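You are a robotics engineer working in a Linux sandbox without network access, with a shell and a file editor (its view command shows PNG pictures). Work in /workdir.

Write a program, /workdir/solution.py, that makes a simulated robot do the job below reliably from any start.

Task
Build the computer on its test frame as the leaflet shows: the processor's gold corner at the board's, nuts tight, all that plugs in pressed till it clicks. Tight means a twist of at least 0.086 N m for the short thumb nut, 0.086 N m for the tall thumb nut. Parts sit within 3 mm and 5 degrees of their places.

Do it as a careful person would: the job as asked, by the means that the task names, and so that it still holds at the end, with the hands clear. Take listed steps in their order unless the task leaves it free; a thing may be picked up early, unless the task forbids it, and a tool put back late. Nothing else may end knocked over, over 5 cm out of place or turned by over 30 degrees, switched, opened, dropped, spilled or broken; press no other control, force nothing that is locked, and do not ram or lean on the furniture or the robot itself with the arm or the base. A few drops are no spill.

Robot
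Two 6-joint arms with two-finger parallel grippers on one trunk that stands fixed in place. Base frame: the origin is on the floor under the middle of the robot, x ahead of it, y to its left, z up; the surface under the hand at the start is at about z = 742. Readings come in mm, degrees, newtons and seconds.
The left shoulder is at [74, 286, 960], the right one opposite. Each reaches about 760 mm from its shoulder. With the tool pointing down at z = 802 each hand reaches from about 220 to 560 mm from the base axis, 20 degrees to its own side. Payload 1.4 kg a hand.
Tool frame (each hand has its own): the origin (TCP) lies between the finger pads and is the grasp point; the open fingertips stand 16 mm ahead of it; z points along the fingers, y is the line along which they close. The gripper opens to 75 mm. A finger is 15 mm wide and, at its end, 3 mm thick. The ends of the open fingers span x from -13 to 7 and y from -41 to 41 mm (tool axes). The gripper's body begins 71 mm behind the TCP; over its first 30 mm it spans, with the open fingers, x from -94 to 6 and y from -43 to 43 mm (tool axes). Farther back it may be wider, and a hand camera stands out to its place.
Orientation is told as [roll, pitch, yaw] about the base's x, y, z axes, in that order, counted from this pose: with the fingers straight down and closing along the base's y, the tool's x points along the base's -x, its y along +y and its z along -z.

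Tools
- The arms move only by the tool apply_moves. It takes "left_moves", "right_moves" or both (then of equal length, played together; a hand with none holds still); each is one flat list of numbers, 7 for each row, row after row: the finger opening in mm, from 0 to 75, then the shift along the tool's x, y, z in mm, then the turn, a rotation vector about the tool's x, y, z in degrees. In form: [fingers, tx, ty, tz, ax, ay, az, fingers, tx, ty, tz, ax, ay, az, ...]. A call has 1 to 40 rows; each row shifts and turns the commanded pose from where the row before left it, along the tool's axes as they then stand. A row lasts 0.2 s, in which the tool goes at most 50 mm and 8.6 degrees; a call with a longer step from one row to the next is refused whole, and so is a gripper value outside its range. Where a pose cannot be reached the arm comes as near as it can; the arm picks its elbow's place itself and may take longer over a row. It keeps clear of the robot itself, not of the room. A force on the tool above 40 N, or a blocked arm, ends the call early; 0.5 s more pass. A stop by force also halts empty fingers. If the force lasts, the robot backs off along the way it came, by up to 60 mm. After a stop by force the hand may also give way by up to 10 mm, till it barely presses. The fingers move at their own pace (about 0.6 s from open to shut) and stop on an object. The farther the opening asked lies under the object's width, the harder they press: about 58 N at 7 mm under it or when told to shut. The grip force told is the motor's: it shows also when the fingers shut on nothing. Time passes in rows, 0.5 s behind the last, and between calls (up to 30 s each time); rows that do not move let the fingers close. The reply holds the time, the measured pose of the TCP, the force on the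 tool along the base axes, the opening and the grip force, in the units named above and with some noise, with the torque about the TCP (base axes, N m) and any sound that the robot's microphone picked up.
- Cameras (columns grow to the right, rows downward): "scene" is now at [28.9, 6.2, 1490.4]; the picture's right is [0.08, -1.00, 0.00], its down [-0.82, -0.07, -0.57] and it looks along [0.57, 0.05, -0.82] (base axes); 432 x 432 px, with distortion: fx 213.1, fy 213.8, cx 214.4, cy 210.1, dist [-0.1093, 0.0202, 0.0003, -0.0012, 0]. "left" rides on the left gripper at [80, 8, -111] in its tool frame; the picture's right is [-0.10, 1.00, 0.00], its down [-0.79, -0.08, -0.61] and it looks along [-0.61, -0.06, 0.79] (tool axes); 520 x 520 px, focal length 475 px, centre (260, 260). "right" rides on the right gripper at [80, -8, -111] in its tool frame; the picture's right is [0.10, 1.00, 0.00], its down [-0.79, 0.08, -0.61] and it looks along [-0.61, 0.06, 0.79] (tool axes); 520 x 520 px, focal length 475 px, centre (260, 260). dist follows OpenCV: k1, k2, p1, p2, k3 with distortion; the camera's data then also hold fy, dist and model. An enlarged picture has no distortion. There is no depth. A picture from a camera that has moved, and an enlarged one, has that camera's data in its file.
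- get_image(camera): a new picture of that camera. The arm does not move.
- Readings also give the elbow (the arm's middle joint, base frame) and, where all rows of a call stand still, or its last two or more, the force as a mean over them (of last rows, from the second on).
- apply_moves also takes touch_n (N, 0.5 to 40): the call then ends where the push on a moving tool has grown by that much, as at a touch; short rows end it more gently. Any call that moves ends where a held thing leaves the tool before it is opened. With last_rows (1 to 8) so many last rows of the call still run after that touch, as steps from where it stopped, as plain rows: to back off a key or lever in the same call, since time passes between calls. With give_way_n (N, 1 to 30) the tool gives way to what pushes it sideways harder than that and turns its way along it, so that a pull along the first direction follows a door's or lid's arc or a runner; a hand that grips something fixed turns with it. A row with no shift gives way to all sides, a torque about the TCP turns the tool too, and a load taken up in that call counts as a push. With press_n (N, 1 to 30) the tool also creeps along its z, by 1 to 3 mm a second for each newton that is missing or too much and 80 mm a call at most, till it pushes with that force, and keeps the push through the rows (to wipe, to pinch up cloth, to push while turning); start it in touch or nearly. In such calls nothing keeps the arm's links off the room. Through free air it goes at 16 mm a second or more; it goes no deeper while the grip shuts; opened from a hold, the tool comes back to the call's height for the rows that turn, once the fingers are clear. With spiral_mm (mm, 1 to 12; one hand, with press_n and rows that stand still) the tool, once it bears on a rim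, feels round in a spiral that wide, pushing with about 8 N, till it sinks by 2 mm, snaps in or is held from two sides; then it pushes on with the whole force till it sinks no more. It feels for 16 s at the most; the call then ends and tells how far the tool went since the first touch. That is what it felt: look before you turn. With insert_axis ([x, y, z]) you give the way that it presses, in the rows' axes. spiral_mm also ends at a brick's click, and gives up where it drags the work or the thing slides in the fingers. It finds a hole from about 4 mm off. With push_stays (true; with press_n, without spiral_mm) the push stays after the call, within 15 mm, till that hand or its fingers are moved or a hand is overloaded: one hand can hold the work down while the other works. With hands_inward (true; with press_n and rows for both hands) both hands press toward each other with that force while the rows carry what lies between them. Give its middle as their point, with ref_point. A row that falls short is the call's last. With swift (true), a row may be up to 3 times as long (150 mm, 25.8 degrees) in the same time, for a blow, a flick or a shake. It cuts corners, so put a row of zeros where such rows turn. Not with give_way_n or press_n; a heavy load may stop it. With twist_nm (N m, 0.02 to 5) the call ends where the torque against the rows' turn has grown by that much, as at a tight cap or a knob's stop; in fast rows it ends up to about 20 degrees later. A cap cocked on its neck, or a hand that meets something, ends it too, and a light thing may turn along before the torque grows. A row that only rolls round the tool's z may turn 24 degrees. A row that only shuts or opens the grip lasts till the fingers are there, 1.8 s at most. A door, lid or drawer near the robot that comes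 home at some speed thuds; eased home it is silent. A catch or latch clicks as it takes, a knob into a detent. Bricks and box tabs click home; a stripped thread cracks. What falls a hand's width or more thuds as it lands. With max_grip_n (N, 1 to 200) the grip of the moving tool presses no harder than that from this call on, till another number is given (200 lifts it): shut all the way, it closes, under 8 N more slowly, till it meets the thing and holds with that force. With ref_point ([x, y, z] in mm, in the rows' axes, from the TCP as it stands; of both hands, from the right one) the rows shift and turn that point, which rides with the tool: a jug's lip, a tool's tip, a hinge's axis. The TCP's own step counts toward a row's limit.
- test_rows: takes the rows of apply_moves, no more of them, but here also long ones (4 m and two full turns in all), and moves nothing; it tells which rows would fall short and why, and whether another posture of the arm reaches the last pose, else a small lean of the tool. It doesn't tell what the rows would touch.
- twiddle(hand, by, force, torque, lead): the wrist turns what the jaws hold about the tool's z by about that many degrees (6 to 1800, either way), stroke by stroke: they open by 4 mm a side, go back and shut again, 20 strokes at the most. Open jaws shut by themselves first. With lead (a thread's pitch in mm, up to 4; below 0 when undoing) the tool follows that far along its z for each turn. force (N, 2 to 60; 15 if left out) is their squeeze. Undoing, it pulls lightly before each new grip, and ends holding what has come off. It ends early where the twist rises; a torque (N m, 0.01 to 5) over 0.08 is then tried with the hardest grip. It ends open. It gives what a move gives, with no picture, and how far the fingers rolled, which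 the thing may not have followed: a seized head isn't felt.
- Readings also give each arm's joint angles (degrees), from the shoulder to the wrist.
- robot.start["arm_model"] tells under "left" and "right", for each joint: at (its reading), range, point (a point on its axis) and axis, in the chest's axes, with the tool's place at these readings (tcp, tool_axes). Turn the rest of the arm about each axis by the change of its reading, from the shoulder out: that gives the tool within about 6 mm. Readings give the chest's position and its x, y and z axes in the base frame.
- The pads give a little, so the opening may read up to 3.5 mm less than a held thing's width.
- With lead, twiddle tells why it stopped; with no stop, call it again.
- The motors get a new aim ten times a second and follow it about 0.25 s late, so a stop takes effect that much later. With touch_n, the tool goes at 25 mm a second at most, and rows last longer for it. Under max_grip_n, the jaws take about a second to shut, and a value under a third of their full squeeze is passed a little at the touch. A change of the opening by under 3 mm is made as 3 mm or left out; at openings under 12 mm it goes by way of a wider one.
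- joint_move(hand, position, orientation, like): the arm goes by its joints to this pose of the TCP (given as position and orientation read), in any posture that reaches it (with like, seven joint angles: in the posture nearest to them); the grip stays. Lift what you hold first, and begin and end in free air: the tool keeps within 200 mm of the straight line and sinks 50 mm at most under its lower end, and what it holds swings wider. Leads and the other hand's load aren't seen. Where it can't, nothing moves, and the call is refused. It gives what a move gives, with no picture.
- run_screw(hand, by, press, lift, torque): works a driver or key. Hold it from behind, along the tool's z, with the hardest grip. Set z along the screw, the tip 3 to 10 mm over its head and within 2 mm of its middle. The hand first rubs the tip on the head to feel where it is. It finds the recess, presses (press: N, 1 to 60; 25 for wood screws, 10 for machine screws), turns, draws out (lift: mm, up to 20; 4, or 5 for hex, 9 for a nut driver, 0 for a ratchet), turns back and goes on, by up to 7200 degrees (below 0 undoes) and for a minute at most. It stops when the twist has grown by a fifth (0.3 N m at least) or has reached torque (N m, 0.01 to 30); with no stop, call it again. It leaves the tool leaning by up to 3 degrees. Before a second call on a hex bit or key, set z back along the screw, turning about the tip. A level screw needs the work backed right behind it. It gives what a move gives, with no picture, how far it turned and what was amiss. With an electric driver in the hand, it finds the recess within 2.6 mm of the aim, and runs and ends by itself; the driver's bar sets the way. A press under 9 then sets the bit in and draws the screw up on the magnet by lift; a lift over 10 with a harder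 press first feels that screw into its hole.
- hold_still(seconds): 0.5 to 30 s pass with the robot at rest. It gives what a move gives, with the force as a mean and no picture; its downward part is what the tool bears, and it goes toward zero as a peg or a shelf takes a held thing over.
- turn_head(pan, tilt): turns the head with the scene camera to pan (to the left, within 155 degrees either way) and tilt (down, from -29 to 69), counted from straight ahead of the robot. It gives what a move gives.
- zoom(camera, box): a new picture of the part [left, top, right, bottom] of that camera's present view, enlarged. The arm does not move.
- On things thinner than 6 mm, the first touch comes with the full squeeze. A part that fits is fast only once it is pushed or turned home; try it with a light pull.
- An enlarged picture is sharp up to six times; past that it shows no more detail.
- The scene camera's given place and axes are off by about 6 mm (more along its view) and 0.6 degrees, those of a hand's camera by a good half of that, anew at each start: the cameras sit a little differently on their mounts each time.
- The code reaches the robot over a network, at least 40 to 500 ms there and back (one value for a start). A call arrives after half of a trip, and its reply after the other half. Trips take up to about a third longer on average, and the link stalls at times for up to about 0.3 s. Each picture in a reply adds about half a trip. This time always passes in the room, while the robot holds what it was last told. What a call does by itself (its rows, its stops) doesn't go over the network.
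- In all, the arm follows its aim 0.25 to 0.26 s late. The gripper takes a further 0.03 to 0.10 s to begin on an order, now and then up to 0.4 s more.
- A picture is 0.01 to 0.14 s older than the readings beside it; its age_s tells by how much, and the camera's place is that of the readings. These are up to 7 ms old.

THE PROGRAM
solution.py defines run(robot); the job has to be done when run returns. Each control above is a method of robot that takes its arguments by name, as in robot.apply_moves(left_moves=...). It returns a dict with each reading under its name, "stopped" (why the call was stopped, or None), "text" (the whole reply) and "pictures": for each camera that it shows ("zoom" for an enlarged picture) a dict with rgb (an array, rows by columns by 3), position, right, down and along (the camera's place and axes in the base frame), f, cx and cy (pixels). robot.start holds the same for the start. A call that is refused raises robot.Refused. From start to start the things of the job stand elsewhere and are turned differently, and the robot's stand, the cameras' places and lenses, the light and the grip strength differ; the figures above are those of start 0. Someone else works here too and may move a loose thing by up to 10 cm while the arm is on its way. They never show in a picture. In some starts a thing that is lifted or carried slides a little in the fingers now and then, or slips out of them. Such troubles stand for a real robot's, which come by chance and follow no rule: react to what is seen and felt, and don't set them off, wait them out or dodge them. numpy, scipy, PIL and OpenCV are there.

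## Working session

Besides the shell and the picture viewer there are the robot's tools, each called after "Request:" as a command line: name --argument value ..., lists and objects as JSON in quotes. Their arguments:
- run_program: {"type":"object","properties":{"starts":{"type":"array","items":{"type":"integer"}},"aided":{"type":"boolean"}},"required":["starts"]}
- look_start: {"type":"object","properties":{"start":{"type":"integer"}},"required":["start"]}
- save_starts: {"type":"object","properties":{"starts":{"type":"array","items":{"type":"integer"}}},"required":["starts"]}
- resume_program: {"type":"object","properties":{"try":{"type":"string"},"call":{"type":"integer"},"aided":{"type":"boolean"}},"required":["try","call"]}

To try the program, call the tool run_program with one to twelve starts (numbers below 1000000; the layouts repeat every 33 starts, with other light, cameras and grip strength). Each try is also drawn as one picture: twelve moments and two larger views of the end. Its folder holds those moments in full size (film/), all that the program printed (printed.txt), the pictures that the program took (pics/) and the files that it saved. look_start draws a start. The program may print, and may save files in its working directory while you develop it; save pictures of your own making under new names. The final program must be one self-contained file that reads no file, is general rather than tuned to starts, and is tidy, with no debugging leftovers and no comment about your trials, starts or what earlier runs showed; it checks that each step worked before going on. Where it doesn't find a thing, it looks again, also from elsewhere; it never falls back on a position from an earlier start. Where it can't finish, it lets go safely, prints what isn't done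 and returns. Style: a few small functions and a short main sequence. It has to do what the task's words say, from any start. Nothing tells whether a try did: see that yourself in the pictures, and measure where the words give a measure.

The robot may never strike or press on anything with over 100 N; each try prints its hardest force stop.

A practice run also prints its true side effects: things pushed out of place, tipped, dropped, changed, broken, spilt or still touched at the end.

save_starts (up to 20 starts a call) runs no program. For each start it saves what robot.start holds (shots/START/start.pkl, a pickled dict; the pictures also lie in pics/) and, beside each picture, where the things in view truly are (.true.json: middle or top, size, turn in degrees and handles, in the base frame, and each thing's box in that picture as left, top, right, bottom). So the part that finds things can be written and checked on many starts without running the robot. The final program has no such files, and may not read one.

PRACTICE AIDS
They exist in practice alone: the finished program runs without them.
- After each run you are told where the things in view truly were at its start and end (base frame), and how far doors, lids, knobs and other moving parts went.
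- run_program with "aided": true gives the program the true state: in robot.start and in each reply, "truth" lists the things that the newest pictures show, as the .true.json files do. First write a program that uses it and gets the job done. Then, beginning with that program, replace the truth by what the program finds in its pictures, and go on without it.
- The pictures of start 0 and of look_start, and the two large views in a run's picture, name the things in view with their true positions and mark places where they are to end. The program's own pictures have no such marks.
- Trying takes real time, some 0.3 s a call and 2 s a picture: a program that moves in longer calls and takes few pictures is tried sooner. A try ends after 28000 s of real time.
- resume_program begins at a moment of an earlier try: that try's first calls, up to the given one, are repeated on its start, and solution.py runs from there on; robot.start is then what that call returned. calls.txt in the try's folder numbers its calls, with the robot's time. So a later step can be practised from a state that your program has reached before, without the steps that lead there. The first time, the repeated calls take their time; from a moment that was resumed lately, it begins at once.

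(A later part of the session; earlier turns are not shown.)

```bash
cd /workdir && cat src/30_vision.py src/40_kin.py src/50_world.py
```

```text
# ---------------------------------------------------------------- seeing: shapes fitted to the edges in pictures

class View:
    """A picture with its camera, that camera's pose and the pose that the robot tells for it."""

    def __init__(self, picture, camera):
        u, _, v = np.linalg.svd(np.stack([picture[k] for k in ('right', 'down', 'along')], 1))
        self.told = shift(*picture['position'])
        self.told[:3, :3] = u @ v
        self.camera, self.pose, self.placed = camera, camera.pose(), False
        self.f, self.centre = picture['f'], np.array([picture['cx'], picture['cy']]) + PIXEL
        self.rgb = cv2.GaussianBlur(np.float32(picture['rgb']), (0, 0), .7)
        self.size = np.array(self.rgb.shape[1::-1])

    def project(self, points):
        p = (points - self.pose[:3, 3]) @ self.pose[:3, :3]
        return self.centre + self.f * p[..., :2] / np.maximum(p[..., 2:], 1.), p[..., 2]

    def rays(self, pixels):
        flat = (np.asarray(pixels) - self.centre) / self.f
        return np.concatenate([flat, np.ones_like(flat[..., :1])], -1) @ self.pose[:3, :3].T

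    def on_level(self, pixels, z):
        rays = self.rays(pixels)
        return self.pose[:3, 3] + rays * (z - self.pose[2, 3]) / rays[..., 2:]

    def shows(self, pixels, margin=2):
        return ((pixels > margin) & (pixels < self.size - 1 - margin)).all(-1)


PIXEL = -.5


def read_at(image, pixels):
    return cv2.remap(image, np.float32(pixels), None, cv2.INTER_LINEAR, borderMode=cv2.BORDER_REPLICATE)


def cast(view, scene, pixels):
    """Depth, number of the body and colour that the scene, a list of (solids, pose), shows at these pixels."""
    rays = view.rays(pixels)
    nearness, owner, colour = np.zeros(len(rays)), np.full(len(rays), -1), np.zeros((len(rays), 3))
    for number, (solids, pose) in enumerate(scene):
        eye, local = apply(inv(pose), view.pose[:3, 3]), rays @ pose[:3, :3]
        corners, depth = view.project(apply(pose, [solid.box for solid in solids]))
        low, high, cut = corners.min(1), corners.max(1), depth.min(1) <= 1
        overlaps = ((low <= pixels.max(0)) & (high >= pixels.min(0))).all(1)
        for k in np.flatnonzero((depth.max(1) > 1) & (cut | overlaps)):
            solid, (u, v) = solids[k], pixels.T
            chosen = np.flatnonzero(cut[k] | (u >= low[k, 0]) & (u <= high[k, 0]) & (v >= low[k, 1]) & (v <= high[k, 1]))
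            side = solid.planes[:, :3] @ eye + solid.planes[:, 3] + 1e-9
            if not len(chosen) or side.max() < 0:
                continue
            w = -(solid.planes[:, :3] / side[:, None]) @ local[chosen].T
            front = w[side > 0]
            hit = front.min(0) > np.maximum(w[side < 0].max(0), nearness[chosen])
            up = (solid.planes[side > 0, :3] @ pose[2, :3])[front[:, hit].argmin(0)]
            chosen = chosen[hit]
            nearness[chosen], owner[chosen] = front[:, hit].min(0), number
            colour[chosen] = solid.colour * (.7 + .3 * up[:, None])
    return 1 / np.maximum(nearness, 1e-5), owner, colour


def outline(view, bodies, others=(), spacing=5.):
    """Points on the bodies' visible edges, with each edge's normal in the picture, the colours on both sides,
    whether both are known, and whether the normal points out of the body (1), into it (-1) or neither."""
    ends, who = [], []
    for number, (solids, pose) in enumerate(bodies):
        eye = apply(inv(pose), view.pose[:3, 3])
        for solid in solids:
            edge = solid.points[solid.edges]
            front = (solid.faces * (eye - edge[:, :1])).sum(2) > 0
            sharp = (solid.faces[:, 0] * solid.faces[:, 1]).sum(1) < .7
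            keep = (front[:, 0] != front[:, 1]) | (front[:, 0] & sharp)
            ends.append(apply(pose, edge[keep]))
            who += [number] * keep.sum()
    ends, who = np.concatenate(ends), np.array(who)
    depth, span = np.maximum(view.project(ends)[1].mean(1), 60), ends[:, 1] - ends[:, 0]
    count = np.cumsum((norm(np.cross(span, unit(ends.mean(1) - view.pose[:3, 3])), axis=1) + .1 * norm(span, axis=1)) * view.f / depth / spacing)
    marks = np.arange(.5, count[-1])
    index = np.searchsorted(count, marks)
    part = 1 - (count[index] - marks) / np.diff(count, prepend=0)[index]
    points = ends[index, 0] + part[:, None] * span[index]
    pixels, depth = view.project(points)
    tangent = view.project(points + .1 * unit(span[index]))[0] - pixels
    keep = view.shows(pixels) & (depth > 20) & (norm(tangent, axis=1) > .03 * view.f / np.maximum(depth, 20))
    if not keep.any():
        return np.zeros((0, 3)), np.zeros((0, 2)), np.zeros((2, 0, 3)), np.zeros(0, bool), np.zeros(0)
    points, pixels, depth, who = points[keep], pixels[keep], depth[keep], who[index][keep]
    normals = unit(tangent[keep])[:, ::-1] * [1, -1]
    far, owner, colour = (v.reshape(2, len(points), *v.shape[1:]) for v in cast(
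        view, list(bodies) + list(others), np.concatenate([pixels - 1.2 * normals, pixels + 1.2 * normals])))
    slack = 1 + 6 * depth / view.f
    hidden = (far < depth - 3 * slack).any(0) | ((owner != who) & (owner >= 0) & (far < depth - slack)).any(0)
    inside = (owner == who) & (abs(far - depth) < 3 * slack)
    keep = ~hidden & inside.any(0) & (norm(colour[1] - colour[0], axis=1) > 8)
    return points[keep], normals[keep], colour[:, keep], (owner >= 0).all(0)[keep], [1., -1] @ inside[:, keep]


def edge_evidence(view, pixels, normals, colours, known, reach):
    """Along each normal, the offsets of the picture's edges and how well each suits the expected colours."""
    offsets = np.arange(-reach - 2., reach + 3)
    strip = read_at(view.rgb, pixels[:, None] + offsets[:, None] * normals[:, None])
    change = (strip[:, 2:] - strip[:, :-2]) / (12 + (strip[:, 2:] + strip[:, :-2]).mean(2, keepdims=True) * .06)
    expected = unit(colours[1] - colours[0])[:, None]
    size, fitting = norm(change, axis=2), (change * expected).sum(2)
    strength = np.where(known[:, None], np.maximum(.7 * fitting + .3 * size, .25 * size), size)
    before, here, after = strength[:, :-2], strength[:, 1:-1], strength[:, 2:]
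    peak = (here > before) & (here >= after)
    fine = .5 * (after - before) / np.maximum(2 * here - before - after, 1e-6)
    return offsets[2:-2] + peak * fine, peak * here ** 2 / (here ** 2 + .5)


def slopes(view, points, normals, pivot):
    """How far each edge moves in the picture per mm of shift and per degree of turn about the pivot."""
    pixels, depth = view.project(points)
    push = np.c_[view.f * normals, -((pixels - view.centre) * normals).sum(1)] / depth[:, None] @ view.pose[:3, :3].T
    return np.c_[push, np.radians(np.cross(points - pivot, push))]


def fit(view, bodies, others, pivot, spread, reaches, start, spacing):
    """The motion about the pivot that lays the bodies on their edges, its information matrix and each edge's support.

    The spread is the covariance of that motion beforehand. The bodies may look a little thicker or thinner than they are."""
    prior = np.diag([0] * 6 + [SWELL ** -2.]) + np.pad(inv(spread), (0, 1))
    total, information, support = np.zeros(6) if start is None else start, prior, np.zeros(0)
    for reach in reaches:
        motion = about(pivot, total)
        points, normals, colours, known, outward = outline(view, [(s, motion @ p) for s, p in bodies], others, spacing)
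        if len(points) < 5:
            return total, inv(spread), np.zeros(0)
        pixels, depth = view.project(points)
        slope = np.c_[slopes(view, points, normals, pivot + total[:3]), outward * view.f / depth]
        offsets, quality = edge_evidence(view, pixels, normals, colours, known, reach)
        step, rows = np.zeros(7), np.arange(len(points))
        for width in np.geomspace(reach * .7, max(1., reach / 5), 8):
            weight = quality / (1 + ((offsets - (slope @ step)[:, None]) / width) ** 2) ** 2
            best = weight.argmax(1)
            support = weight[rows, best]
            weighted = slope.T * support / (width ** 2 * max(2, len(rows) / 100))
            information = weighted @ slope + prior
            step = np.linalg.solve(information, weighted @ offsets[rows, best] - prior[:, :6] @ total)
        total = np.r_[total[:3] + step[:3], turn_of(turn(*step[3:6]) @ turn(*total[3:]))]
    return total, inv(inv(information)[:6, :6]), support


def orientation_field(view, blur):
    """Per pixel, the doubled angle of the edge there as a vector that is the longer the clearer the edge."""
    gx, gy = (cv2.Sobel(view.rgb, cv2.CV_32F, *d) / (48 + .24 * view.rgb.mean(2, keepdims=True)) for d in ((1, 0), (0, 1)))
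    xx, yy, xy = (gx * gx).sum(2), (gy * gy).sum(2), (gx * gy).sum(2)
    return cv2.GaussianBlur(np.dstack([xx - yy, 2 * xy]) / (xx + yy + 1)[..., None], (0, 0), blur)


def colour_match(seen, expected):
    """From 0 to 1, how well colours agree when light and shade are allowed for."""
    seen, expected = np.log(seen + 25), np.log(expected + 25)
    gap = seen - expected
    level = gap.mean(-1)
    return np.exp(-((gap - level[..., None]) ** 2).sum(-1) / .12 - level ** 2 / .5)


def slide(field, pixels, weights, reach):
    """The mean of weights times field over the pixels, for every shift of them by up to reach."""
    padded = np.pad(field, ((reach, reach), (reach, reach), (0, 0)))
    total = np.zeros((2 * reach + 1, 2 * reach + 1), np.float32)
    for (u, v), w in zip(np.rint(pixels).astype(int), np.float32(weights)):
        total += padded[v:v + 2 * reach + 1, u:u + 2 * reach + 1] @ w
    return total / max(len(pixels), 1)


def candidates(view, points, normals, pivot, spread, reach, count):
    """The likeliest motions about the pivot, from sliding these edges over the picture and turning them as is most in doubt."""
    field, found = orientation_field(view, 2.), []
    slope = np.array([slopes(view, points, np.tile(d, (len(points), 1)), pivot) for d in np.eye(2)])
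    slope, warp = np.concatenate(slope), np.concatenate(slope - slope.mean(1, keepdims=True))
    gain = np.linalg.solve(slope.T @ slope / len(slope) + inv(spread), slope.T / len(slope))
    root = np.linalg.cholesky(spread)
    _, sizes, modes = np.linalg.svd(warp @ root / len(points) ** .5, full_matrices=False)
    notch, turns = root @ modes[0] * 6 / sizes[0], min(int(sizes[0] / 2.4 + .5), 12)
    for start in notch * np.arange(-turns, turns + 1)[:, None]:
        pixels = view.project(apply(about(pivot, start), points))[0]
        seen = view.shows(pixels)
        x, y = (normals[seen] @ turn(z=-start[3:] @ view.pose[:3, 2])[:2, :2]).T
        score = slide(field, pixels[seen], np.c_[x * x - y * y, 2 * x * y], reach)
        for v, u in np.argwhere((score == cv2.dilate(score, np.ones((9, 9)))) & (score > max(.6 * score.max(), 0))):
            step = start + gain @ np.repeat([u - reach, v - reach], len(points))
            found.append((score[v, u] * (1 - .3 * np.hypot(u - reach, v - reach) ** 2 / reach ** 2), step))
    return [step for _, step in sorted(found, key=lambda f: -f[0])[:count]]


def locate(view, bodies, others, pivot, spread):
    """Like fit, with a search first where the bodies may be more than a few pixels from where they are expected."""
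    points, normals, *_ = outline(view, bodies, others)
    if len(points) < 6:
        return np.zeros(6), inv(spread), np.zeros(0)
    every = slice(None, None, 1 + len(points) // 250)
    slope = slopes(view, points[every], normals[every], pivot)
    reach = int(min(2.8 * np.percentile((slope @ spread * slope).sum(1), 90) ** .5, 110))
    starts = [None] + (candidates(view, points[every], normals[every], pivot, spread, reach, 3) if reach > 8 else [])
    spacing = np.clip(len(points) / 30, 2.5, 7)
    tries = [fit(view, bodies, others, pivot, spread, (8, 5), start, spacing) for start in starts]
    best = max(tries, key=lambda t: t[2].sum() / max(len(t[2]), 3.5 * len(points) / spacing) - .003 * t[0] @ inv(spread) @ t[0])
    return fit(view, bodies, others, pivot, spread, (4, 3), best[0], min(spacing, 4))


# ---------------------------------------------------------------- the arms' geometry

SIDE = {'left': 1, 'right': -1}
RANGES = np.array([[-148, 173], [-88, 118], [25, 172], [-88, 88], [2, 178], [-118, 118]])
STIFFNESS = np.array([80, 80, 80, 12, 10, 10])  # N m per radian
DRAG = np.array([.13, .38, .14, .08, .27, .15])  # degrees by which friction holds each joint back


def joints_for(side, poses):
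    """The six joint angles that put the tool at a pose (or at each of many); the arm is stretched out where it is too far."""
    s, x, y, z = SIDE[side], poses[..., :3, 0], poses[..., :3, 1], poses[..., :3, 2]
    wrist = poses[..., :3, 3] - 166.4 * z - 44 * x - [60, 300 * s, 960]
    heading = np.arctan2(wrist[..., 1], wrist[..., 0])
    ahead = unit(wrist * [1, 1, 0])
    pitch = np.arctan2((z * ahead).sum(-1), z[..., 2]) % (2 * np.pi)
    r, h = (wrist * ahead).sum(-1) - 20 - 73.8 * np.sin(pitch), wrist[..., 2] - 73.8 * np.cos(pitch)
    bend = np.arccos(np.clip((r * r + h * h - 264 ** 2 - 252.2 ** 2) / (2 * 264 * 252.2), -1, np.cos(np.radians(12))))
    shoulder = np.arctan2(r, h) - np.arctan2(252.2 * np.sin(bend), 264 + 252.2 * np.cos(bend))
    elbow = bend + np.radians(13.76)
    k = np.cos(pitch)[..., None] * ahead - np.sin(pitch)[..., None] * Z
    sway = np.arcsin(np.clip(np.cross(ahead, z)[..., 2], -1, 1))
    return np.degrees(np.stack([-s * heading, shoulder, elbow, pitch - shoulder - elbow, np.pi / 2 + s * sway,
                                s * np.arctan2((k * y).sum(-1), (k * x).sum(-1))], -1))


def strain(joints):
    """A cost that grows as the joints near the ends of their ranges; infinite where they leave no room for corrections."""
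    room = np.minimum(joints - RANGES[:, 0], RANGES[:, 1] - joints)
    return np.where(room.min(-1) < 4, np.inf, (6 / np.maximum(room, 4) ** 2 * [4, 4, 30, 4, 4, 4]).sum(-1))


def chain(side, joints):
    """The tool's pose at these joint angles (or at each set of many), and each joint's place and axis."""
    s, angles = SIDE[side], np.moveaxis(np.radians(joints - np.array([0, 0, 0, 0, 90, 0])), -1, 0)[..., None, None]
    pose, places, axes = shift(60, 300 * s, 960) + 0 * angles[0], [], []
    for offset, axis, angle in zip((0 * X, 20 * X, 264 * Z, 245 * Z - 60 * X, 73.8 * Z, 0 * X), (-s * Z, Y, Y, Y, -s * X, -s * Z), angles):
        (x, y, z), pose = axis, pose @ shift(*offset)
        places.append(pose[..., :3, 3])
        axes.append(pose[..., :3, :3] @ axis)
        skew = np.array([[0, -z, y, 0], [z, 0, -x, 0], [-y, x, 0, 0], [0, 0, 0, 0]])
        pose = pose @ (np.eye(4) + np.sin(angle) * skew + (1 - np.cos(angle)) * (skew @ skew))
    return pose @ shift(44, 0, 166.4), np.stack(places, -2), np.stack(axes, -2)


def jacobian(side, joints):
    """Shift (mm) and turn (degrees) of the tool per degree of each joint."""
    pose, places, axes = chain(side, joints)
    return np.c_[np.radians(np.cross(axes, pose[:3, 3] - places)), axes].T


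def lead(side, joints, force, point):
    """By how many degrees the commanded joints have to lead the joints for the hand to push with a force at a point."""
    _, places, axes = chain(side, joints)
    return np.degrees(np.cross(axes, point - places) @ force / 1000 / STIFFNESS)


# ---------------------------------------------------------------- what is where: one Kalman filter over things, hands and cameras

def lever(point, pivot):
    """Restates a small motion about a point as one about the pivot."""
    matrix = np.eye(6)
    matrix[:3, 3:] = np.radians(np.cross(np.eye(3), pivot - point)).T
    return matrix


def both(pose):
    return np.kron(np.eye(2), pose[:3, :3])


class Thing:
    """A shape whose pose is known, within some doubt, in the axes of the thing that carries it."""

    def __init__(self, world, name, solids, parent=None, local=None, doubt=(0,) * 6):
        self.world, self.name, self.solids = world, name, solids
        self.parent, self.local = parent, np.eye(4) if local is None else local
        self.states = world.admit(self, doubt)

    def base(self):
        return self.parent.pose() if self.parent else np.eye(4)

    def pose(self):
        return self.base() @ self.local

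    def place(self):
        return self.pose()[:3, 3]

    def levers(self, pivot):
        """How the thing moves about the pivot with each of the filter's states."""
        matrix = self.parent.levers(pivot) if self.parent else np.zeros((6, len(self.world.doubt)))
        matrix[:, self.states] += lever(self.place(), pivot) @ both(self.base())
        return matrix

    def correct(self, change):
        self.local = about(self.local[:3, 3], change[self.states]) @ self.local

    def loosen(self, doubt, axes=None, pivot=None):
        """Adds doubt: mm and degrees along the axes of a pose (the base's if none), about a pivot (the thing's origin)."""
        spread = both(self.base()).T @ (np.eye(6) if pivot is None else lever(pivot, self.place()))
        spread = spread @ both(np.eye(4) if axes is None else axes) * doubt
        self.world.doubt[self.states, self.states] += spread @ spread.T

    def unsettle(self):
        """Allows for a push or a slip that has moved the thing."""
        if isinstance(self.parent, Hand):
            self.loosen((SLIDE, .3, SLIDE, 1, 12, 1), self.base(), self.parent.place())
        elif self.parent:
            self.parent.unsettle()
        else:
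            self.loosen((5, 5, .2, .05, .05, 2))

    def settle(self, parent, local, doubt):
        """Forgets where the thing was and takes it to be at this pose on the parent."""
        self.parent, self.local = parent, local
        self.world.doubt[self.states] = self.world.doubt[:, self.states] = 0
        self.loosen(doubt, self.pose())

    def hand_to(self, parent):
        """From now on the thing, where it is, moves with this parent (None: it stands on the table)."""
        pose, change = self.pose(), np.eye(len(self.world.doubt))
        relative = self.levers(pose[:3, 3]) - (parent.levers(pose[:3, 3]) if parent else 0)
        self.parent = parent
        self.local = inv(self.base()) @ pose
        change[self.states] = both(self.base()).T @ relative
        self.world.doubt = change @ self.world.doubt @ change.T

    def bodies(self):
        return [(self.solids, self.pose())] if self.solids else []

    def seen_bodies(self):
        return self.bodies()

    def rides_on(self, other):
        return self is other or bool(self.parent) and self.parent.rides_on(other)


class Hand(Thing):
    """A gripper. Its pose is the reading, corrected for errors of the tool, the joints, the stand and for passing play."""

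    PLAY = np.array([1.4, 1.4, 1.4, .25, .25, .25])
    DOUBT = np.r_[[2] * 3, [1.5] * 3, [.6, 1, 1, 2.5, 1.5, 2], [4] * 3, [.4] * 3, PLAY]

    def __init__(self, world, side):
        super().__init__(world, side, None, doubt=self.DOUBT)
        self.side, self.shoulder = side, np.array([60, 300 * SIDE[side], 960.])
        self.errors, self.gap, self.joints = np.zeros((4, 6)), 75., None
        self.camera = Thing(world, side, None, self, MOUNT[side], (3, 1.7, 3.7, .3, .3, .3))

    def take(self, reading):
        """Takes in a new reading; the farther the arm has gone, the less of its play is as it was."""
        if self.joints is not None:
            keep = np.exp(-norm(step_to(chain(self.side, self.joints)[0], reading) * [1, 1, 1, 3, 3, 3]) / 250)
            doubt, play = self.world.doubt, slice(self.states.stop - 6, self.states.stop)
            self.errors = self.errors * [[1], [1], [1], [keep]]
            doubt[play] *= keep
            doubt[:, play] *= keep
            doubt[play, play] += np.diag(self.PLAY ** 2 * (1 - keep ** 2))
        self.joints = joints_for(self.side, reading)
        self.local = self.pose_at(self.joints)

    def pose_at(self, joints):
        tool, offsets, stand, play = self.errors
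        pose = about(self.shoulder, stand) @ chain(self.side, joints + offsets)[0] @ about(0 * Z, tool)
        return about(pose[:3, 3], play) @ pose

    def joints_at(self, poses):
        """What the joints will read when the tool truly is at a pose, or at each of many."""
        tool, offsets, stand, play = self.errors
        plain = inv(about(0 * Z, play)) @ poses
        plain[..., :3, 3] = poses[..., :3, 3] - play[:3]
        return joints_for(self.side, inv(about(self.shoulder, stand)) @ plain @ inv(about(0 * Z, tool))) - offsets

    def levers(self, pivot):
        matrix = np.zeros((6, len(self.world.doubt)))
        matrix[:, self.states] = lever(self.place(), pivot) @ np.hstack(
            [both(self.local), jacobian(self.side, self.joints), lever(self.shoulder, self.place()), np.eye(6)])
        return matrix

    def unsettle(self):
        play = slice(self.states.stop - 6, self.states.stop)
        self.world.doubt[play, play] += np.diag(self.PLAY * 2) ** 2

    def forget(self):
        """Forgets what has been learnt of the errors."""
        self.world.doubt[self.states] = self.world.doubt[:, self.states] = self.errors[:] = 0
        self.world.doubt[self.states, self.states] = np.diag(self.DOUBT ** 2)
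        self.local = self.pose_at(self.joints)

    def correct(self, change):
        self.errors = self.errors + change[self.states].reshape(4, 6)
        self.local = self.pose_at(self.joints)

    def bodies(self):
        return gripper(self.local, self.gap)

    def seen_bodies(self):
        return self.bodies()[:2]


DEPTH, SECOND, BETTER, SLIDE, LEAST, SWELL = .5, .1, .04, 4.5, .17, .25


class World:
    FLOOR = np.diag([.15, .15, .15, .05, .05, .05]) ** 2

    def __init__(self):
        self.things, self.doubt = [], np.zeros((0, 0))

    def admit(self, thing, doubt):
        known = len(self.doubt)
        self.doubt = np.pad(self.doubt, (0, len(doubt)))
        self.doubt[known:, known:] = np.diag(np.square(doubt))
        self.things.append(thing)
        return slice(known, len(self.doubt))

    def bodies(self, without=()):
        return [body for thing in self.things if thing not in without for body in thing.bodies()]

    def spread(self, thing, other, pivot):
        """The levers and the covariance of one thing's motion against another's."""
        levers = thing.levers(pivot) - other.levers(pivot)
        return levers, levers @ self.doubt @ levers.T + self.FLOOR

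    def learn(self, levers, spread, motion, information):
        gain = self.doubt @ levers.T @ inv(spread)
        self.doubt = self.doubt - gain @ (spread - inv(information)) @ gain.T
        self.doubt = (self.doubt + self.doubt.T) / 2
        for thing in self.things:
            thing.correct(gain @ motion)

    def impose(self, thing, other, pose, doubt, axes):
        """Learns that a thing is at a pose, as seen from another, within a doubt along and about the axes of a third pose."""
        pivot, step = axes[:3, 3], pose @ inv(thing.pose())
        levers, spread = self.spread(thing, other, pivot)
        weight = both(axes) / np.square(doubt) @ both(axes).T
        information = weight + inv(spread)
        self.learn(levers, spread, np.linalg.solve(information, weight @ np.r_[apply(step, pivot) - pivot, turn_of(step)]), information)

    def remember(self):
        """Gives a function that undoes all that is learnt from now on."""
        doubt, states = self.doubt.copy(), [dict(vars(thing)) for thing in self.things]

        def undo():
            self.doubt = doubt
            for thing, state in zip(self.things, states):
                vars(thing).update(state)
        return undo

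    def match(self, view, thing, group, least):
        """Fits a group of things that move with one thing to a view, and learns from it if the edges are there. Gives their support."""
        view.pose, bodies = view.camera.pose(), [body for other in group for body in other.seen_bodies()]
        corners = np.concatenate([apply(pose, solid.box) for solids, pose in bodies for solid in solids])
        depth = np.r_[DEPTH * (corners.mean(0) - view.pose[:3, 3]) / norm(np.ptp(corners, axis=0)), 0, 0, 0]
        levers, spread = self.spread(thing, view.camera, thing.place())
        spread += np.outer(depth, depth)
        motion, information, support = locate(view, bodies, self.bodies(group), thing.place(), spread)
        if len(support) >= 12 and support.mean() > least:
            self.learn(levers, spread, motion, information)
        return support

    def observe(self, thing, *views, whole=None, least=.24):
        """Learns from some views where a thing is, with all that rides on it or on the whole.

        If its edges are few or a hand holds it, it may have moved: then it is also sought with more doubt, and the better result stands.
        Gives for each view whether it shows the thing, or None if too little of it is in sight."""
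        group, start = [other for other in self.things if other.rides_on(whole or thing)], self.remember()
        first = [self.match(view, thing, group, least) for view in views]
        counts = np.array([len(support) for support in first])
        merits = np.array([support.sum() for support in first]) / counts.clip(1)
        if isinstance(thing.parent, Hand) or (merits[counts >= 12] < .42).any():
            keep = self.remember()
            start()
            for shaken in [thing] + [view.camera.parent for view in views if view.camera.parent and not view.placed]:
                shaken.unsettle()
            better = np.array([(support := self.match(view, thing, group, least + SECOND)).sum() / max(len(support), count, 1)
                               for view, count in zip(views, counts)])
            if (better - merits)[counts >= 12].sum() > BETTER * len(views) and better.max() > least + SECOND:
                merits, least = better, least + SECOND
            else:
                keep()
        self.merits = merits
        for view, merit in zip(views, merits):
            view.pose, view.placed = view.camera.pose(), view.placed or merit > least
        return [None if count < 12 else bool(merit > least) for merit, count in zip(merits, counts)]
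```

```bash
cd /workdir && cat src/55_search.py src/57_room.py src/60_arm.py
```

```text
# ---------------------------------------------------------------- searching for things whose place is not known

def mosaic(pictures, camera):
    """One view made of enlarged pictures of one camera."""
    views = [View(picture, camera) for picture in pictures]
    corners = np.concatenate([([(0, 0), view.size - 1] - view.centre) / view.f for view in views]) * views[0].f
    low, high = corners.min(0), corners.max(0)
    grid = np.stack(np.meshgrid(*map(np.arange, low, high)), -1) / views[0].f
    rgb = np.zeros((*grid.shape[:2], 3), np.uint8)
    for view, picture in zip(views, pictures):
        pixels = view.centre + view.f * grid
        rgb[view.shows(pixels, 0)] = read_at(picture['rgb'], pixels)[view.shows(pixels, 0)]
    return View({**pictures[0], 'rgb': rgb, 'cx': -low[0] - PIXEL, 'cy': -low[1] - PIXEL}, camera)


def find_mat(view):
    """The pose of the mat's front left corner."""
    points = np.stack(np.meshgrid(np.arange(100, 800, 2.), np.arange(-800, 800, 2.), TABLE_TOP, indexing='ij'), -1)[:, :, 0]
    red, green, blue = np.moveaxis(read_at(view.rgb, view.project(points)[0]), 2, 0)
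    mask = (blue > 1.35 * red + 5) & (green > 1.2 * red)
    mask = cv2.morphologyEx(np.uint8(mask & (blue > .6 * np.median(blue[mask]))), cv2.MORPH_OPEN, np.ones((2, 2)))
    first, last = points[mask.sum(1) > 45, 0, 0][[0, -1]]
    filled = mask[abs(points[:, 0, 0] - first - MAT_DEPTH / 2) < MAT_DEPTH / 2].sum(0) > 12
    right = np.convolve(2. * filled - 1 + filled, np.ones(MAT_WIDTH // 2), 'valid').argmax()
    return shift(first if first > CHEST_FRONT + 30 else min(first, last - MAT_DEPTH - 39), points[0, right, 1] + MAT_WIDTH, TABLE_TOP)


class Looks:
    """A shape as points on its surface, with their normals, weights and colours, and points on its edges."""

    def __init__(self, solids, folds=1):
        random, faces, seams = np.random.default_rng(0), [], []
        for solid in solids:
            hull = ConvexHull(solid.points)
            corners, ends = solid.points[hull.simplices], solid.points[solid.edges]
            area = np.cumsum(norm(np.cross(corners[:, 1] - corners[:, 0], corners[:, 2] - corners[:, 0]), axis=1) / 2)
            count = int(area[-1] ** .5 * min(2.5, 8 / len(solids) + .3)) + 1
            face = np.searchsorted(area, (np.arange(count) + .5) / count * area[-1])
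            points = (random.dirichlet(np.ones(3), count)[..., None] * corners[face]).sum(1)
            faces.append(np.c_[points, hull.equations[face, :3], np.tile([area[-1] / count, *solid.colour], (count, 1))])
            seams.append(np.c_[ends[:, 0], ends[:, 1] - ends[:, 0], solid.faces[:, 0], solid.faces[:, 1]])
        faces, seams = np.concatenate(faces), np.concatenate(seams)
        faces = random.permutation(faces[distance_to(solids, faces[:, :3] + .03 * faces[:, 3:6]) > 0])
        length = np.cumsum(norm(seams[:, 3:6], axis=1))
        seams = seams[np.searchsorted(length, np.linspace(0, length[-1], 400, endpoint=False))]
        seams[:, :3] += seams[:, 3:6] * (np.arange(400)[:, None] * .618 % 1)
        self.seams = np.float32(random.permutation(seams[distance_to(solids, seams[:, :3] + .05 * (seams[:, 6:9] + seams[:, 9:])) > 0])[:240])
        self.colours, self.which = np.unique(faces[:, 7:], axis=0, return_inverse=True)
        weights = faces[:, 6] / np.bincount(self.which, faces[:, 6])[self.which] ** .6
        self.points, self.normals = np.float32(faces[:, :3]), np.float32(faces[:, 3:6] * weights[:, None])
        self.solids, self.folds, self.size = solids, folds, norm(np.ptp(self.points, axis=0))
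        self.middle = np.r_[0, 0, self.points[:, 2].mean()] if folds > 1 else self.points.mean(0)


class Evidence:
    """Tells how much better than the known scene a shape in some pose explains the colours and the edges in a view."""

    def __init__(self, view, scene):
        self.view, self.scene, self.maps = view, scene, {}
        pixels = np.stack(np.meshgrid(*(np.arange(0., n, 2) for n in view.size)), -1)
        self.depth, owner, colour = (v.reshape(*pixels.shape[:2], *v.shape[1:]) for v in cast(view, scene, pixels.reshape(-1, 2)))
        seen, self.mm = view.rgb[::2, ::2], view.f / np.median(self.depth[owner >= 0]) / 2
        light = (colour.sum(2) > 300) & (colour[..., 2] > 150) & (seen.sum(2) > 0)
        self.seen = seen * np.clip(np.median(colour[light].sum(1) / seen[light].sum(1)), .7, 1.7) if light.sum() > 99 else seen
        points = view.pose[:3, 3] + view.rays(pixels) * self.depth[..., None]
        shade = Heights([body for body in scene if body[0] not in (PALM, *FINGERS)]).at(points, 6) > points[..., 2] + 3
        match = np.maximum(colour_match(self.seen, colour), shade * colour_match(self.seen, colour * .35))
        self.explained = np.where(seen.sum(2) == 0, 1, np.where(owner < 0, .5, match))
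        known = cv2.morphologyEx(np.float32(colour), cv2.MORPH_GRADIENT, np.ones((3, 3))).max(2) > 15
        self.edges = orientation_field(view, 1.)[::2, ::2] * np.float32(1 - .8 * known)[..., None]
        stripes = (norm(cv2.GaussianBlur(self.edges, (0, 0), max(2 * self.mm, 3)), axis=2) / .35) ** 4
        self.edges, self.explained = self.edges / (1 + stripes[..., None]), self.explained / (1 + stripes)
        self.seen += (cv2.GaussianBlur(self.seen, (0, 0), 1.2 * self.mm) - self.seen) * (stripes / (1 + stripes))[..., None]

    def colours(self, looks):
        """For each colour of a shape, how well it suits each pixel: in itself and against the known scene, taken together."""
        if looks not in self.maps:
            self.maps[looks] = np.float32([colour_match(self.seen, colour * .9) - .7 * self.explained for colour in looks.colours])
        return self.maps[looks]

    def cells(self, local):
        """For points in the camera's axes, their cells in the maps and whether they are in sight."""
        u, v = ((self.view.centre[k] + self.view.f * local[k] / np.maximum(local[2], 1)) / 2 + .5 for k in (0, 1))
        inside = (u >= 0) & (v >= 0) & (u < self.depth.shape[1]) & (v < self.depth.shape[0])
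        cells = np.int32(v * inside) * self.depth.shape[1] + np.int32(u * inside)
        return cells, inside & (local[2] < self.depth.ravel()[cells] + 4)

    def suggests(self, looks, points):
        """How much unexplained colour of the shape, and how many unexplained edges, there are round each point."""
        cells, seen = self.cells(apply(inv(self.view.pose), points + 8 * Z).T)
        odd = (self.colours(looks).max(0) - .3 * self.explained).clip(0) + norm(self.edges, axis=2)
        return seen * cv2.blur(odd, (int(looks.size / 3 * self.mm) + 1,) * 2).ravel()[cells]

    def score(self, looks, poses, blur, share=1.):
        """For each pose, sums for the colours and for the edges, blurred by so many mm, and their weights."""
        poses = np.float32(inv(self.view.pose) @ poses)
        turns, places = poses[:, :3, :3].transpose(1, 0, 2), poses[:, :3, 3].T[..., None]
        eyes, count, seams = -(turns * places).sum(0), int(len(looks.points) * share), looks.seams[:int(len(looks.seams) * share)]

        def facing(points, normals):
            return eyes @ normals.T - (points * normals).sum(1)

        cells, seen = self.cells(turns @ looks.points[:count].T + places)
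        weight = facing(looks.points[:count], looks.normals[:count]).clip(0) / norm(eyes, axis=1, keepdims=True)
        gain = self.colours(looks).reshape(len(looks.colours), -1)[looks.which[:count], cells]
        sums = [(gain * weight * seen).sum(1), (weight * (.4 + .6 * seen)).sum(1)]
        if blur not in self.maps:
            width = max(blur * self.mm, .5)
            self.maps[blur] = cv2.GaussianBlur(self.edges, (0, 0), width).reshape(-1, 2).T * np.float32(np.hypot(1, width))
        (x, y, z), (dx, dy, dz) = local, _ = turns @ seams[:, :3].T + places, turns @ seams[:, 3:6].T
        (cells, seen), a, b = self.cells(local), y * dz - z * dy, z * dx - x * dz
        first, second = facing(seams[:, :3], seams[:, 6:9]) > 0, facing(seams[:, :3], seams[:, 9:]) > 0
        weight = (first != second) + np.float32(.5) * (first & ((seams[:, 6:9] * seams[:, 9:]).sum(1) < .7) & second)
        gain = ((self.maps[blur][0][cells] * (a * a - b * b) + self.maps[blur][1][cells] * 2 * a * b) / (a * a + b * b + 1e-3)).clip(-.3, .7)
        return np.array(sums + [(gain * weight * seen).sum(1), (weight * (.4 + .6 * seen)).sum(1)])


def rate(evidence, looks, poses, blur, share=1.):
    """For each pose, how well the colours and how well the edges speak for it in all the views."""
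    sums = np.hstack([sum(e.score(looks, poses[k:k + 1000], blur, share) for e in evidence) for k in range(0, len(poses), 1000)])
    return sums[0] / (sums[1].mean() + 1e-6) + sums[2] / (sums[3] + 1e-6)


def jitter(random, poses, pivot, doubt):
    """The poses, each shifted and turned at random about a point of the shape."""
    steps, places = random.normal(size=(len(poses), 6)) * doubt, poses[:, :3, :3] @ pivot + poses[:, :3, 3]
    moved = poses.copy()
    moved[:, :3, :3] = Rotation.from_rotvec(steps[:, 3:], degrees=True).as_matrix() @ poses[:, :3, :3]
    moved[:, :3, 3] = places + steps[:, :3] - moved[:, :3, :3] @ pivot
    return moved


def distinct(poses, scores, looks, gap, count):
    """The best poses, no two of which are alike, and not all in one neighbourhood."""
    poses, scores, chosen = poses[np.argsort(-scores)[:3000]], -np.sort(-scores)[:3000], []
    marks = poses[:, :3, :3] @ (looks.middle + looks.size / 4 * np.r_[[Z, -Z]]).T + poses[:, :3, 3:]
    while len(chosen) < count and scores.max() > -np.inf:
        k = scores.argmax()
        chosen.append(poses[k])
        spin = abs(np.angle((poses[:, :3, 0] @ poses[k, :3, :2] @ [1, 1j]) ** looks.folds)) / looks.folds
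        away = norm(marks - marks[k], axis=1).max(1)
        scores = np.where(np.maximum(away, spin * looks.size / 3) > gap, scores - 2 / count * (away < 2 * looks.size), -np.inf)
    return np.array(chosen)


def seek(evidence, looks, poses, doubt, unlikely, known=(), tries=6):
    """Improves the best of many poses by trial, then fits them and the known ones to the edges. Gives the best merit and its pose.

    unlikely gives a penalty for each of some poses."""
    random, found = np.random.default_rng(0), []
    for level, (fine, count) in enumerate(((1, 150), (.6, 60), (.35, 25), (.2, tries))):
        scores = rate(evidence, looks, poses, fine * looks.size / 30, 1 if level else .35) - unlikely(poses)
        best = distinct(poses, scores, looks, looks.size / 12 + doubt[0] * (count == tries), count)
        poses = np.r_[best, jitter(random, np.repeat(best, 3000 // count, 0), looks.middle, fine * np.array(doubt))]
    for pose in [*known, *best]:
        spread, supports, sums = np.diag(np.square(doubt)) / 4, [], 0
        for e in evidence:
            pivot = apply(pose, looks.middle)
            motion, information, support = locate(e.view, [(looks.solids, pose)], e.scene, pivot, spread)
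            pose, spread = about(pivot, motion) @ pose, inv(information) + np.diag([2] * 3 + [.1] * 3)
            supports, sums = supports + list(support), sums + e.score(looks, pose[None], looks.size / 100)[:, 0]
        merit = (sums[::2] / np.maximum(sums[1::2], 1e-6)).sum() - unlikely(pose[None])[0]
        found.append((merit * sum(supports) / (len(supports) + 5), pose))
    return max(found, key=lambda f: f[0])


def favour(view, scene, solids, pose, other):
    """How much better the colours in a view suit a shape in the other pose, at each pixel where the two poses differ."""
    corners = view.project(apply(pose, np.concatenate([solid.box for solid in solids])))[0].clip(0, view.size - 1)
    pixels = np.stack(np.meshgrid(*np.linspace(corners.min(0), corners.max(0), 40).T), -1)
    (_, owner, first), (_, _, second) = (cast(view, [(solids, p), *scene], pixels.reshape(-1, 2)) for p in (pose, other))
    seen, differ = read_at(view.rgb, pixels).reshape(-1, 3), (owner == 0) & (norm(first - second, axis=1) > 80)
    return list((colour_match(seen, second) - colour_match(seen, first))[differ])


def grid(x0, x1, y0, y1, step, z=0.):
    return np.stack(np.meshgrid(np.arange(x0, x1, step), np.arange(y0, y1, step), z), -1).reshape(-1, 3)


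# ---------------------------------------------------------------- room to move

FINGER_DOTS = [dots(FINGER_BULK[:2], 4), dots(FINGER_BULK[2:4], 10), dots(FINGER_BULK[4:], 20)]
PALM_DOTS, BODY_DOTS, WRIST_MIDDLE = dots(PALM, 12), dots(PALM + WRIST, 22), np.array([-44, 0, -100])


def opening_for(width):
    return float(np.clip(width + 11, 15, 75))


def hand_dots(gap):
    """Points on the gripper in three groups, from the fingertips back."""
    tips, middle, roots = (np.r_[p + gap / 2 * Y, p * [1, -1, 1] - gap / 2 * Y] for p in FINGER_DOTS)
    return tips, middle, np.r_[roots, BODY_DOTS]


def apart(first, second):
    """For pairs of tool poses, each given with its arm's shoulder, about how near the middles of the two arms come."""
    spines = []
    for shoulder, poses in (first, second):
        points = [poses[..., :3, :] @ (*WRIST_MIDDLE - back * Z, 1) for back in (0, 35, 70, 140)]
        elbow = .6 * shoulder + .4 * points[2] + 190 * Z
        spines.append(np.stack(points + [points[3] + part * (elbow - points[3]) for part in (.25, .5, .75, 1)], -2))
    return norm(spines[0][..., None, :] - spines[1][..., None, :, :], axis=-1).min((-1, -2))


class Heights:
    """The height of everything on the table, as a map; whatever clears it can also be lifted straight up."""

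    CORNER, CELL, SHAPE = np.array([0, -800]), 1.25, (680, 1280)

    def __init__(self, bodies):
        self.maps = {0: np.full(self.SHAPE, TABLE_TOP - 30, np.float32)}
        for points in sorted((apply(pose, s.points) for solids, pose in bodies for s in solids), key=lambda p: p[:, 2].max()):
            corners = cv2.convexHull(np.int32((points[:, :2] - self.CORNER)[:, ::-1] / self.CELL * 16))
            cv2.fillConvexPoly(self.maps[0], corners, float(points[:, 2].max()), shift=4)

    def at(self, points, margin=0):
        """The greatest height within the margin of each point; with a margin below 0, the least."""
        if margin not in self.maps:
            disc = cv2.getStructuringElement(cv2.MORPH_ELLIPSE, (2 * round(abs(margin) / self.CELL) + 1,) * 2)
            self.maps[margin] = (cv2.dilate if margin > 0 else cv2.erode)(self.maps[0], disc)
        cells = np.clip((points[..., :2] - self.CORNER) / self.CELL + .5, 0, np.array(self.SHAPE) - 1).astype(int)
        return self.maps[margin][cells[..., 0], cells[..., 1]]

    def headroom(self, poses, points, margin):
        """For each pose, how far the points, taken that much wider, are above everything."""
        moved = np.float32(points) @ np.float32(poses[:, :3, :3]).transpose(0, 2, 1) + np.float32(poses[:, None, :3, 3])
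        return (moved[..., 2] - self.at(moved, margin)).min(1)

    def sight(self, points, eyes):
        """Points on the lines of sight from some points to each of many eyes, and the share of the lines that is blocked."""
        lines = points[:, None] + unit(eyes - points.mean(0))[:, None, None] * np.arange(12, 200, 4)[:, None]
        return lines, (self.at(lines, 2) > lines[..., 2]).any(2).mean(1)

    def squeeze(self, poses, gap):
        """For each pose, a cost for how little room the gripper has there; infinite where it would touch."""
        cost = np.zeros(len(poses))
        for points, least, margins, prices in zip(hand_dots(gap), (.4, 2, 4), ((1.3, 4), (2.5, 5, 9), (4, 9, 18)), ((1.2,), (1.5, .7), (1.5, .7))):
            free = np.flatnonzero(np.isfinite(cost))
            room = self.headroom(poses[free], points, margins[0])
            cost[free] += np.where(room < least, np.inf, least / np.maximum(room, least))
            free = free[room >= least]
            cost[free] += sum(price * (self.headroom(poses[free], points, margin) < 0) for margin, price in zip(margins[1:], prices))
        return cost


# ---------------------------------------------------------------- moving the arms

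class Trouble(Exception):
    """A step did not go as planned."""


class Arm(Hand):
    """A hand that can be moved. Its aim, the commanded joints, has to lead the joints by a bias, by their drag and for its load."""

    def __init__(self, bench, side):
        super().__init__(bench.world, side)
        self.bench, self.load, self.opening, self.checks, self.misses, self.adrift = bench, None, 75., 0, 0, False
        self.read(bench.robot.start)
        self.aim, self.bias, self.drag, self.vague = self.joints, np.zeros(6), np.zeros(6), 9.

    def read(self, reply):
        reading = shift(*reply[self.side + '_position'])
        reading[:3, :3] = Rotation.from_euler('xyz', reply[self.side + '_orientation'], degrees=True).as_matrix() * [-1, 1, -1]
        self.take(reading)
        self.gap, self.force = reply[self.side + '_finger_gap'], np.array(reply[self.side + '_contact_force'])

    def other(self):
        return next(arm for arm in self.bench.arms if arm is not self)

    def tip(self):
        return apply(self.pose(), TIP * Z)

    def steps(self, aims, pace=1.):
        """The aims with enough between them that each is one row from the one before."""
        found, last = [], self.aim
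        for aim in np.clip(aims, RANGES[:, 0] + 1, RANGES[:, 1] - 1):
            step = jacobian(self.side, last) @ (aim - last) / pace
            count = int(max(norm(step[:3]) / 40, norm(step[3:]) / 8.1, abs(aim - last).max() / 12 / pace)) + 1
            found += list(np.linspace(last, aim, count + 1)[1:])
            last = aim
        return found

    def rows(self, aims):
        poses = chain(self.side, np.array([self.aim, *aims]))[0]
        return [round(float(v), 4) for step in inv(poses[:-1]) @ poses[1:] for v in (self.opening, *step[:3, 3], *turn_of(step))]

    def follow(self, aims, expected=None, **options):
        return self.bench.play({self: self.steps(aims, 2.5 if options.get('swift') else 1)}, expected, **options)

    def grip(self, opening, force=200):
        self.opening = opening
        self.follow([self.aim], max_grip_n=force)

    def release(self):
        self.load = None
        self.grip(self.opening or opening_for(self.gap + 1))

    def line(self, *poses):
        """The joints along the straight ways from pose to pose."""
        found = [self.pose()]
        for pose in poses:
            start, step = found[-1], step_to(found[-1], pose)
            count = int(max(norm(step[:3]) / 15, norm(step[3:]) / 5)) + 1
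            found += [about(start[:3, 3], step * (k + 1) / count) @ start for k in range(count)]
        return self.joints_at(np.array(found[1:]))

    def holding(self, joints):
        """The aim that holds the arm, with its load, at these joints."""
        if not self.load:
            return joints + self.bias
        middle = apply(chain(self.side, joints)[0] @ self.load.local, self.load.kind.middle)
        return joints + self.bias + lead(self.side, joints, self.load.kind.weight * Z, middle)

    def led(self, way):
        """The aims that bring the joints along a way."""
        aims = []
        for last, joints in zip([self.joints, *way], way):
            self.drag = np.where(abs(joints - last) > .03, DRAG * np.sign(joints - last), self.drag)
            aims.append(self.holding(joints) + self.drag)
        return aims

    def move(self, way, first=(), **options):
        """Leads the joints along a way, after some first aims, and learns the bias from where they stop."""
        start = self.place()
        self.follow([*first, *self.led(way)], **options)
        self.vague += .25 + (norm(self.place() - start) / 70) ** 2
        self.vague /= self.vague + 1
        self.bias = (self.bias + self.vague * (self.aim - self.drag - self.holding(self.joints))).clip(-9, 9)

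    def glide(self, *poses):
        self.move(self.line(*poses))

    def reach(self, pose, within, times=3):
        """Glides to a pose, again if the fingertips are not within so many mm of their place."""
        for _ in range(times):
            if norm(apply(pose, TIP * Z) - self.tip()) > within:
                self.glide(pose)

    def land(self, poses, force, point):
        """Glides through the poses and at the last presses straight down with a force, at a point."""
        aims = self.led(self.line(*poses))
        self.follow(aims + [aims[-1] + lead(self.side, self.joints, -share * force * Z, point) for share in (0, .5, 1)])

    def push(self, pose, force, point):
        """Pushes with a force at a point, as if the hand were to stay in this pose. Tells whether the arm could."""
        aim = self.holding(self.joints_at(pose)) + lead(self.side, self.joints, force, point)
        reply = self.follow(np.linspace(self.aim, aim, 5)[1:], 'out of reach|stopped')
        return not reply['stopped'] and 'out of reach' not in reply['text']

    def lift(self, height):
        """Goes straight up, also with a new load, and there sets the robot's commanded pose anew if it may be off."""
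        goal = shift(z=height) @ self.pose()
        for _ in range(4):
            self.vague += 9
            self.move(self.line(goal), expected='out of reach')
            if self.place()[2] > goal[2, 3] - max(8, height / 4):
                break
        else:
            raise Trouble(f'the {self.side} hand is caught')
        if self.adrift:
            aim, pose, self.adrift = self.joints, chain(self.side, self.joints)[0], False
            angles = Rotation.from_matrix(pose[:3, :3] * [-1, 1, -1]).as_euler('xyz', degrees=True)
            self.bench.call('joint_move', hand=self.side, position=pose[:3, 3].tolist(), orientation=angles.tolist(),
                            like=np.insert(aim, 2, 0).tolist())
            self.aim, self.bias = aim, self.bias + aim - self.holding(self.joints)

    def route(self, pose):
        """The joints on a way up, over everything and down to a pose."""
        goal, heights = self.joints_at(pose), self.bench.heights(self.load, *self.bench.arms)
        points = np.concatenate(hand_dots(self.opening if not self.load else self.gap)
                                + ((apply(self.load.local, self.load.kind.dots),) if self.load else ()))
        poses = np.array([self.pose_at(q) for q in np.linspace(self.joints, goal, int(abs(goal - self.joints).max() / 3) + 3)])
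        height = poses[:, 2, 3] + np.maximum(20 - heights.headroom(poses, points, 18), 0)
        poses[:, 2, 3] = np.minimum(np.maximum.accumulate(height), np.maximum.accumulate(height[::-1])[::-1])
        over = self.joints_at(poses)
        over = np.r_[over[:1], over[:-1:2], over[-1:], over[-1:]]
        down = [shift(z=z) @ pose for z in np.arange(0, max(poses[-1, 2, 3] - pose[2, 3], 1), 25)[::-1]]
        return np.clip(np.r_[self.line(poses[0]), over, self.joints_at(np.array(down))], RANGES[:, 0] + 3, RANGES[:, 1] - 3)

    def travel(self, pose):
        self.vague += 2
        self.move(self.route(pose))
        if self.load:
            self.load.loosen((.5, .1, .5, .3, 1, .3), self.pose(), self.place())

    def park(self):
        pose = shift(150, 520 * SIDE[self.side], 1000) @ turn(z=40 * SIDE[self.side]) @ OVER
        if norm(pose[:3, 3] - self.place()) > 40:
            self.travel(pose)
```

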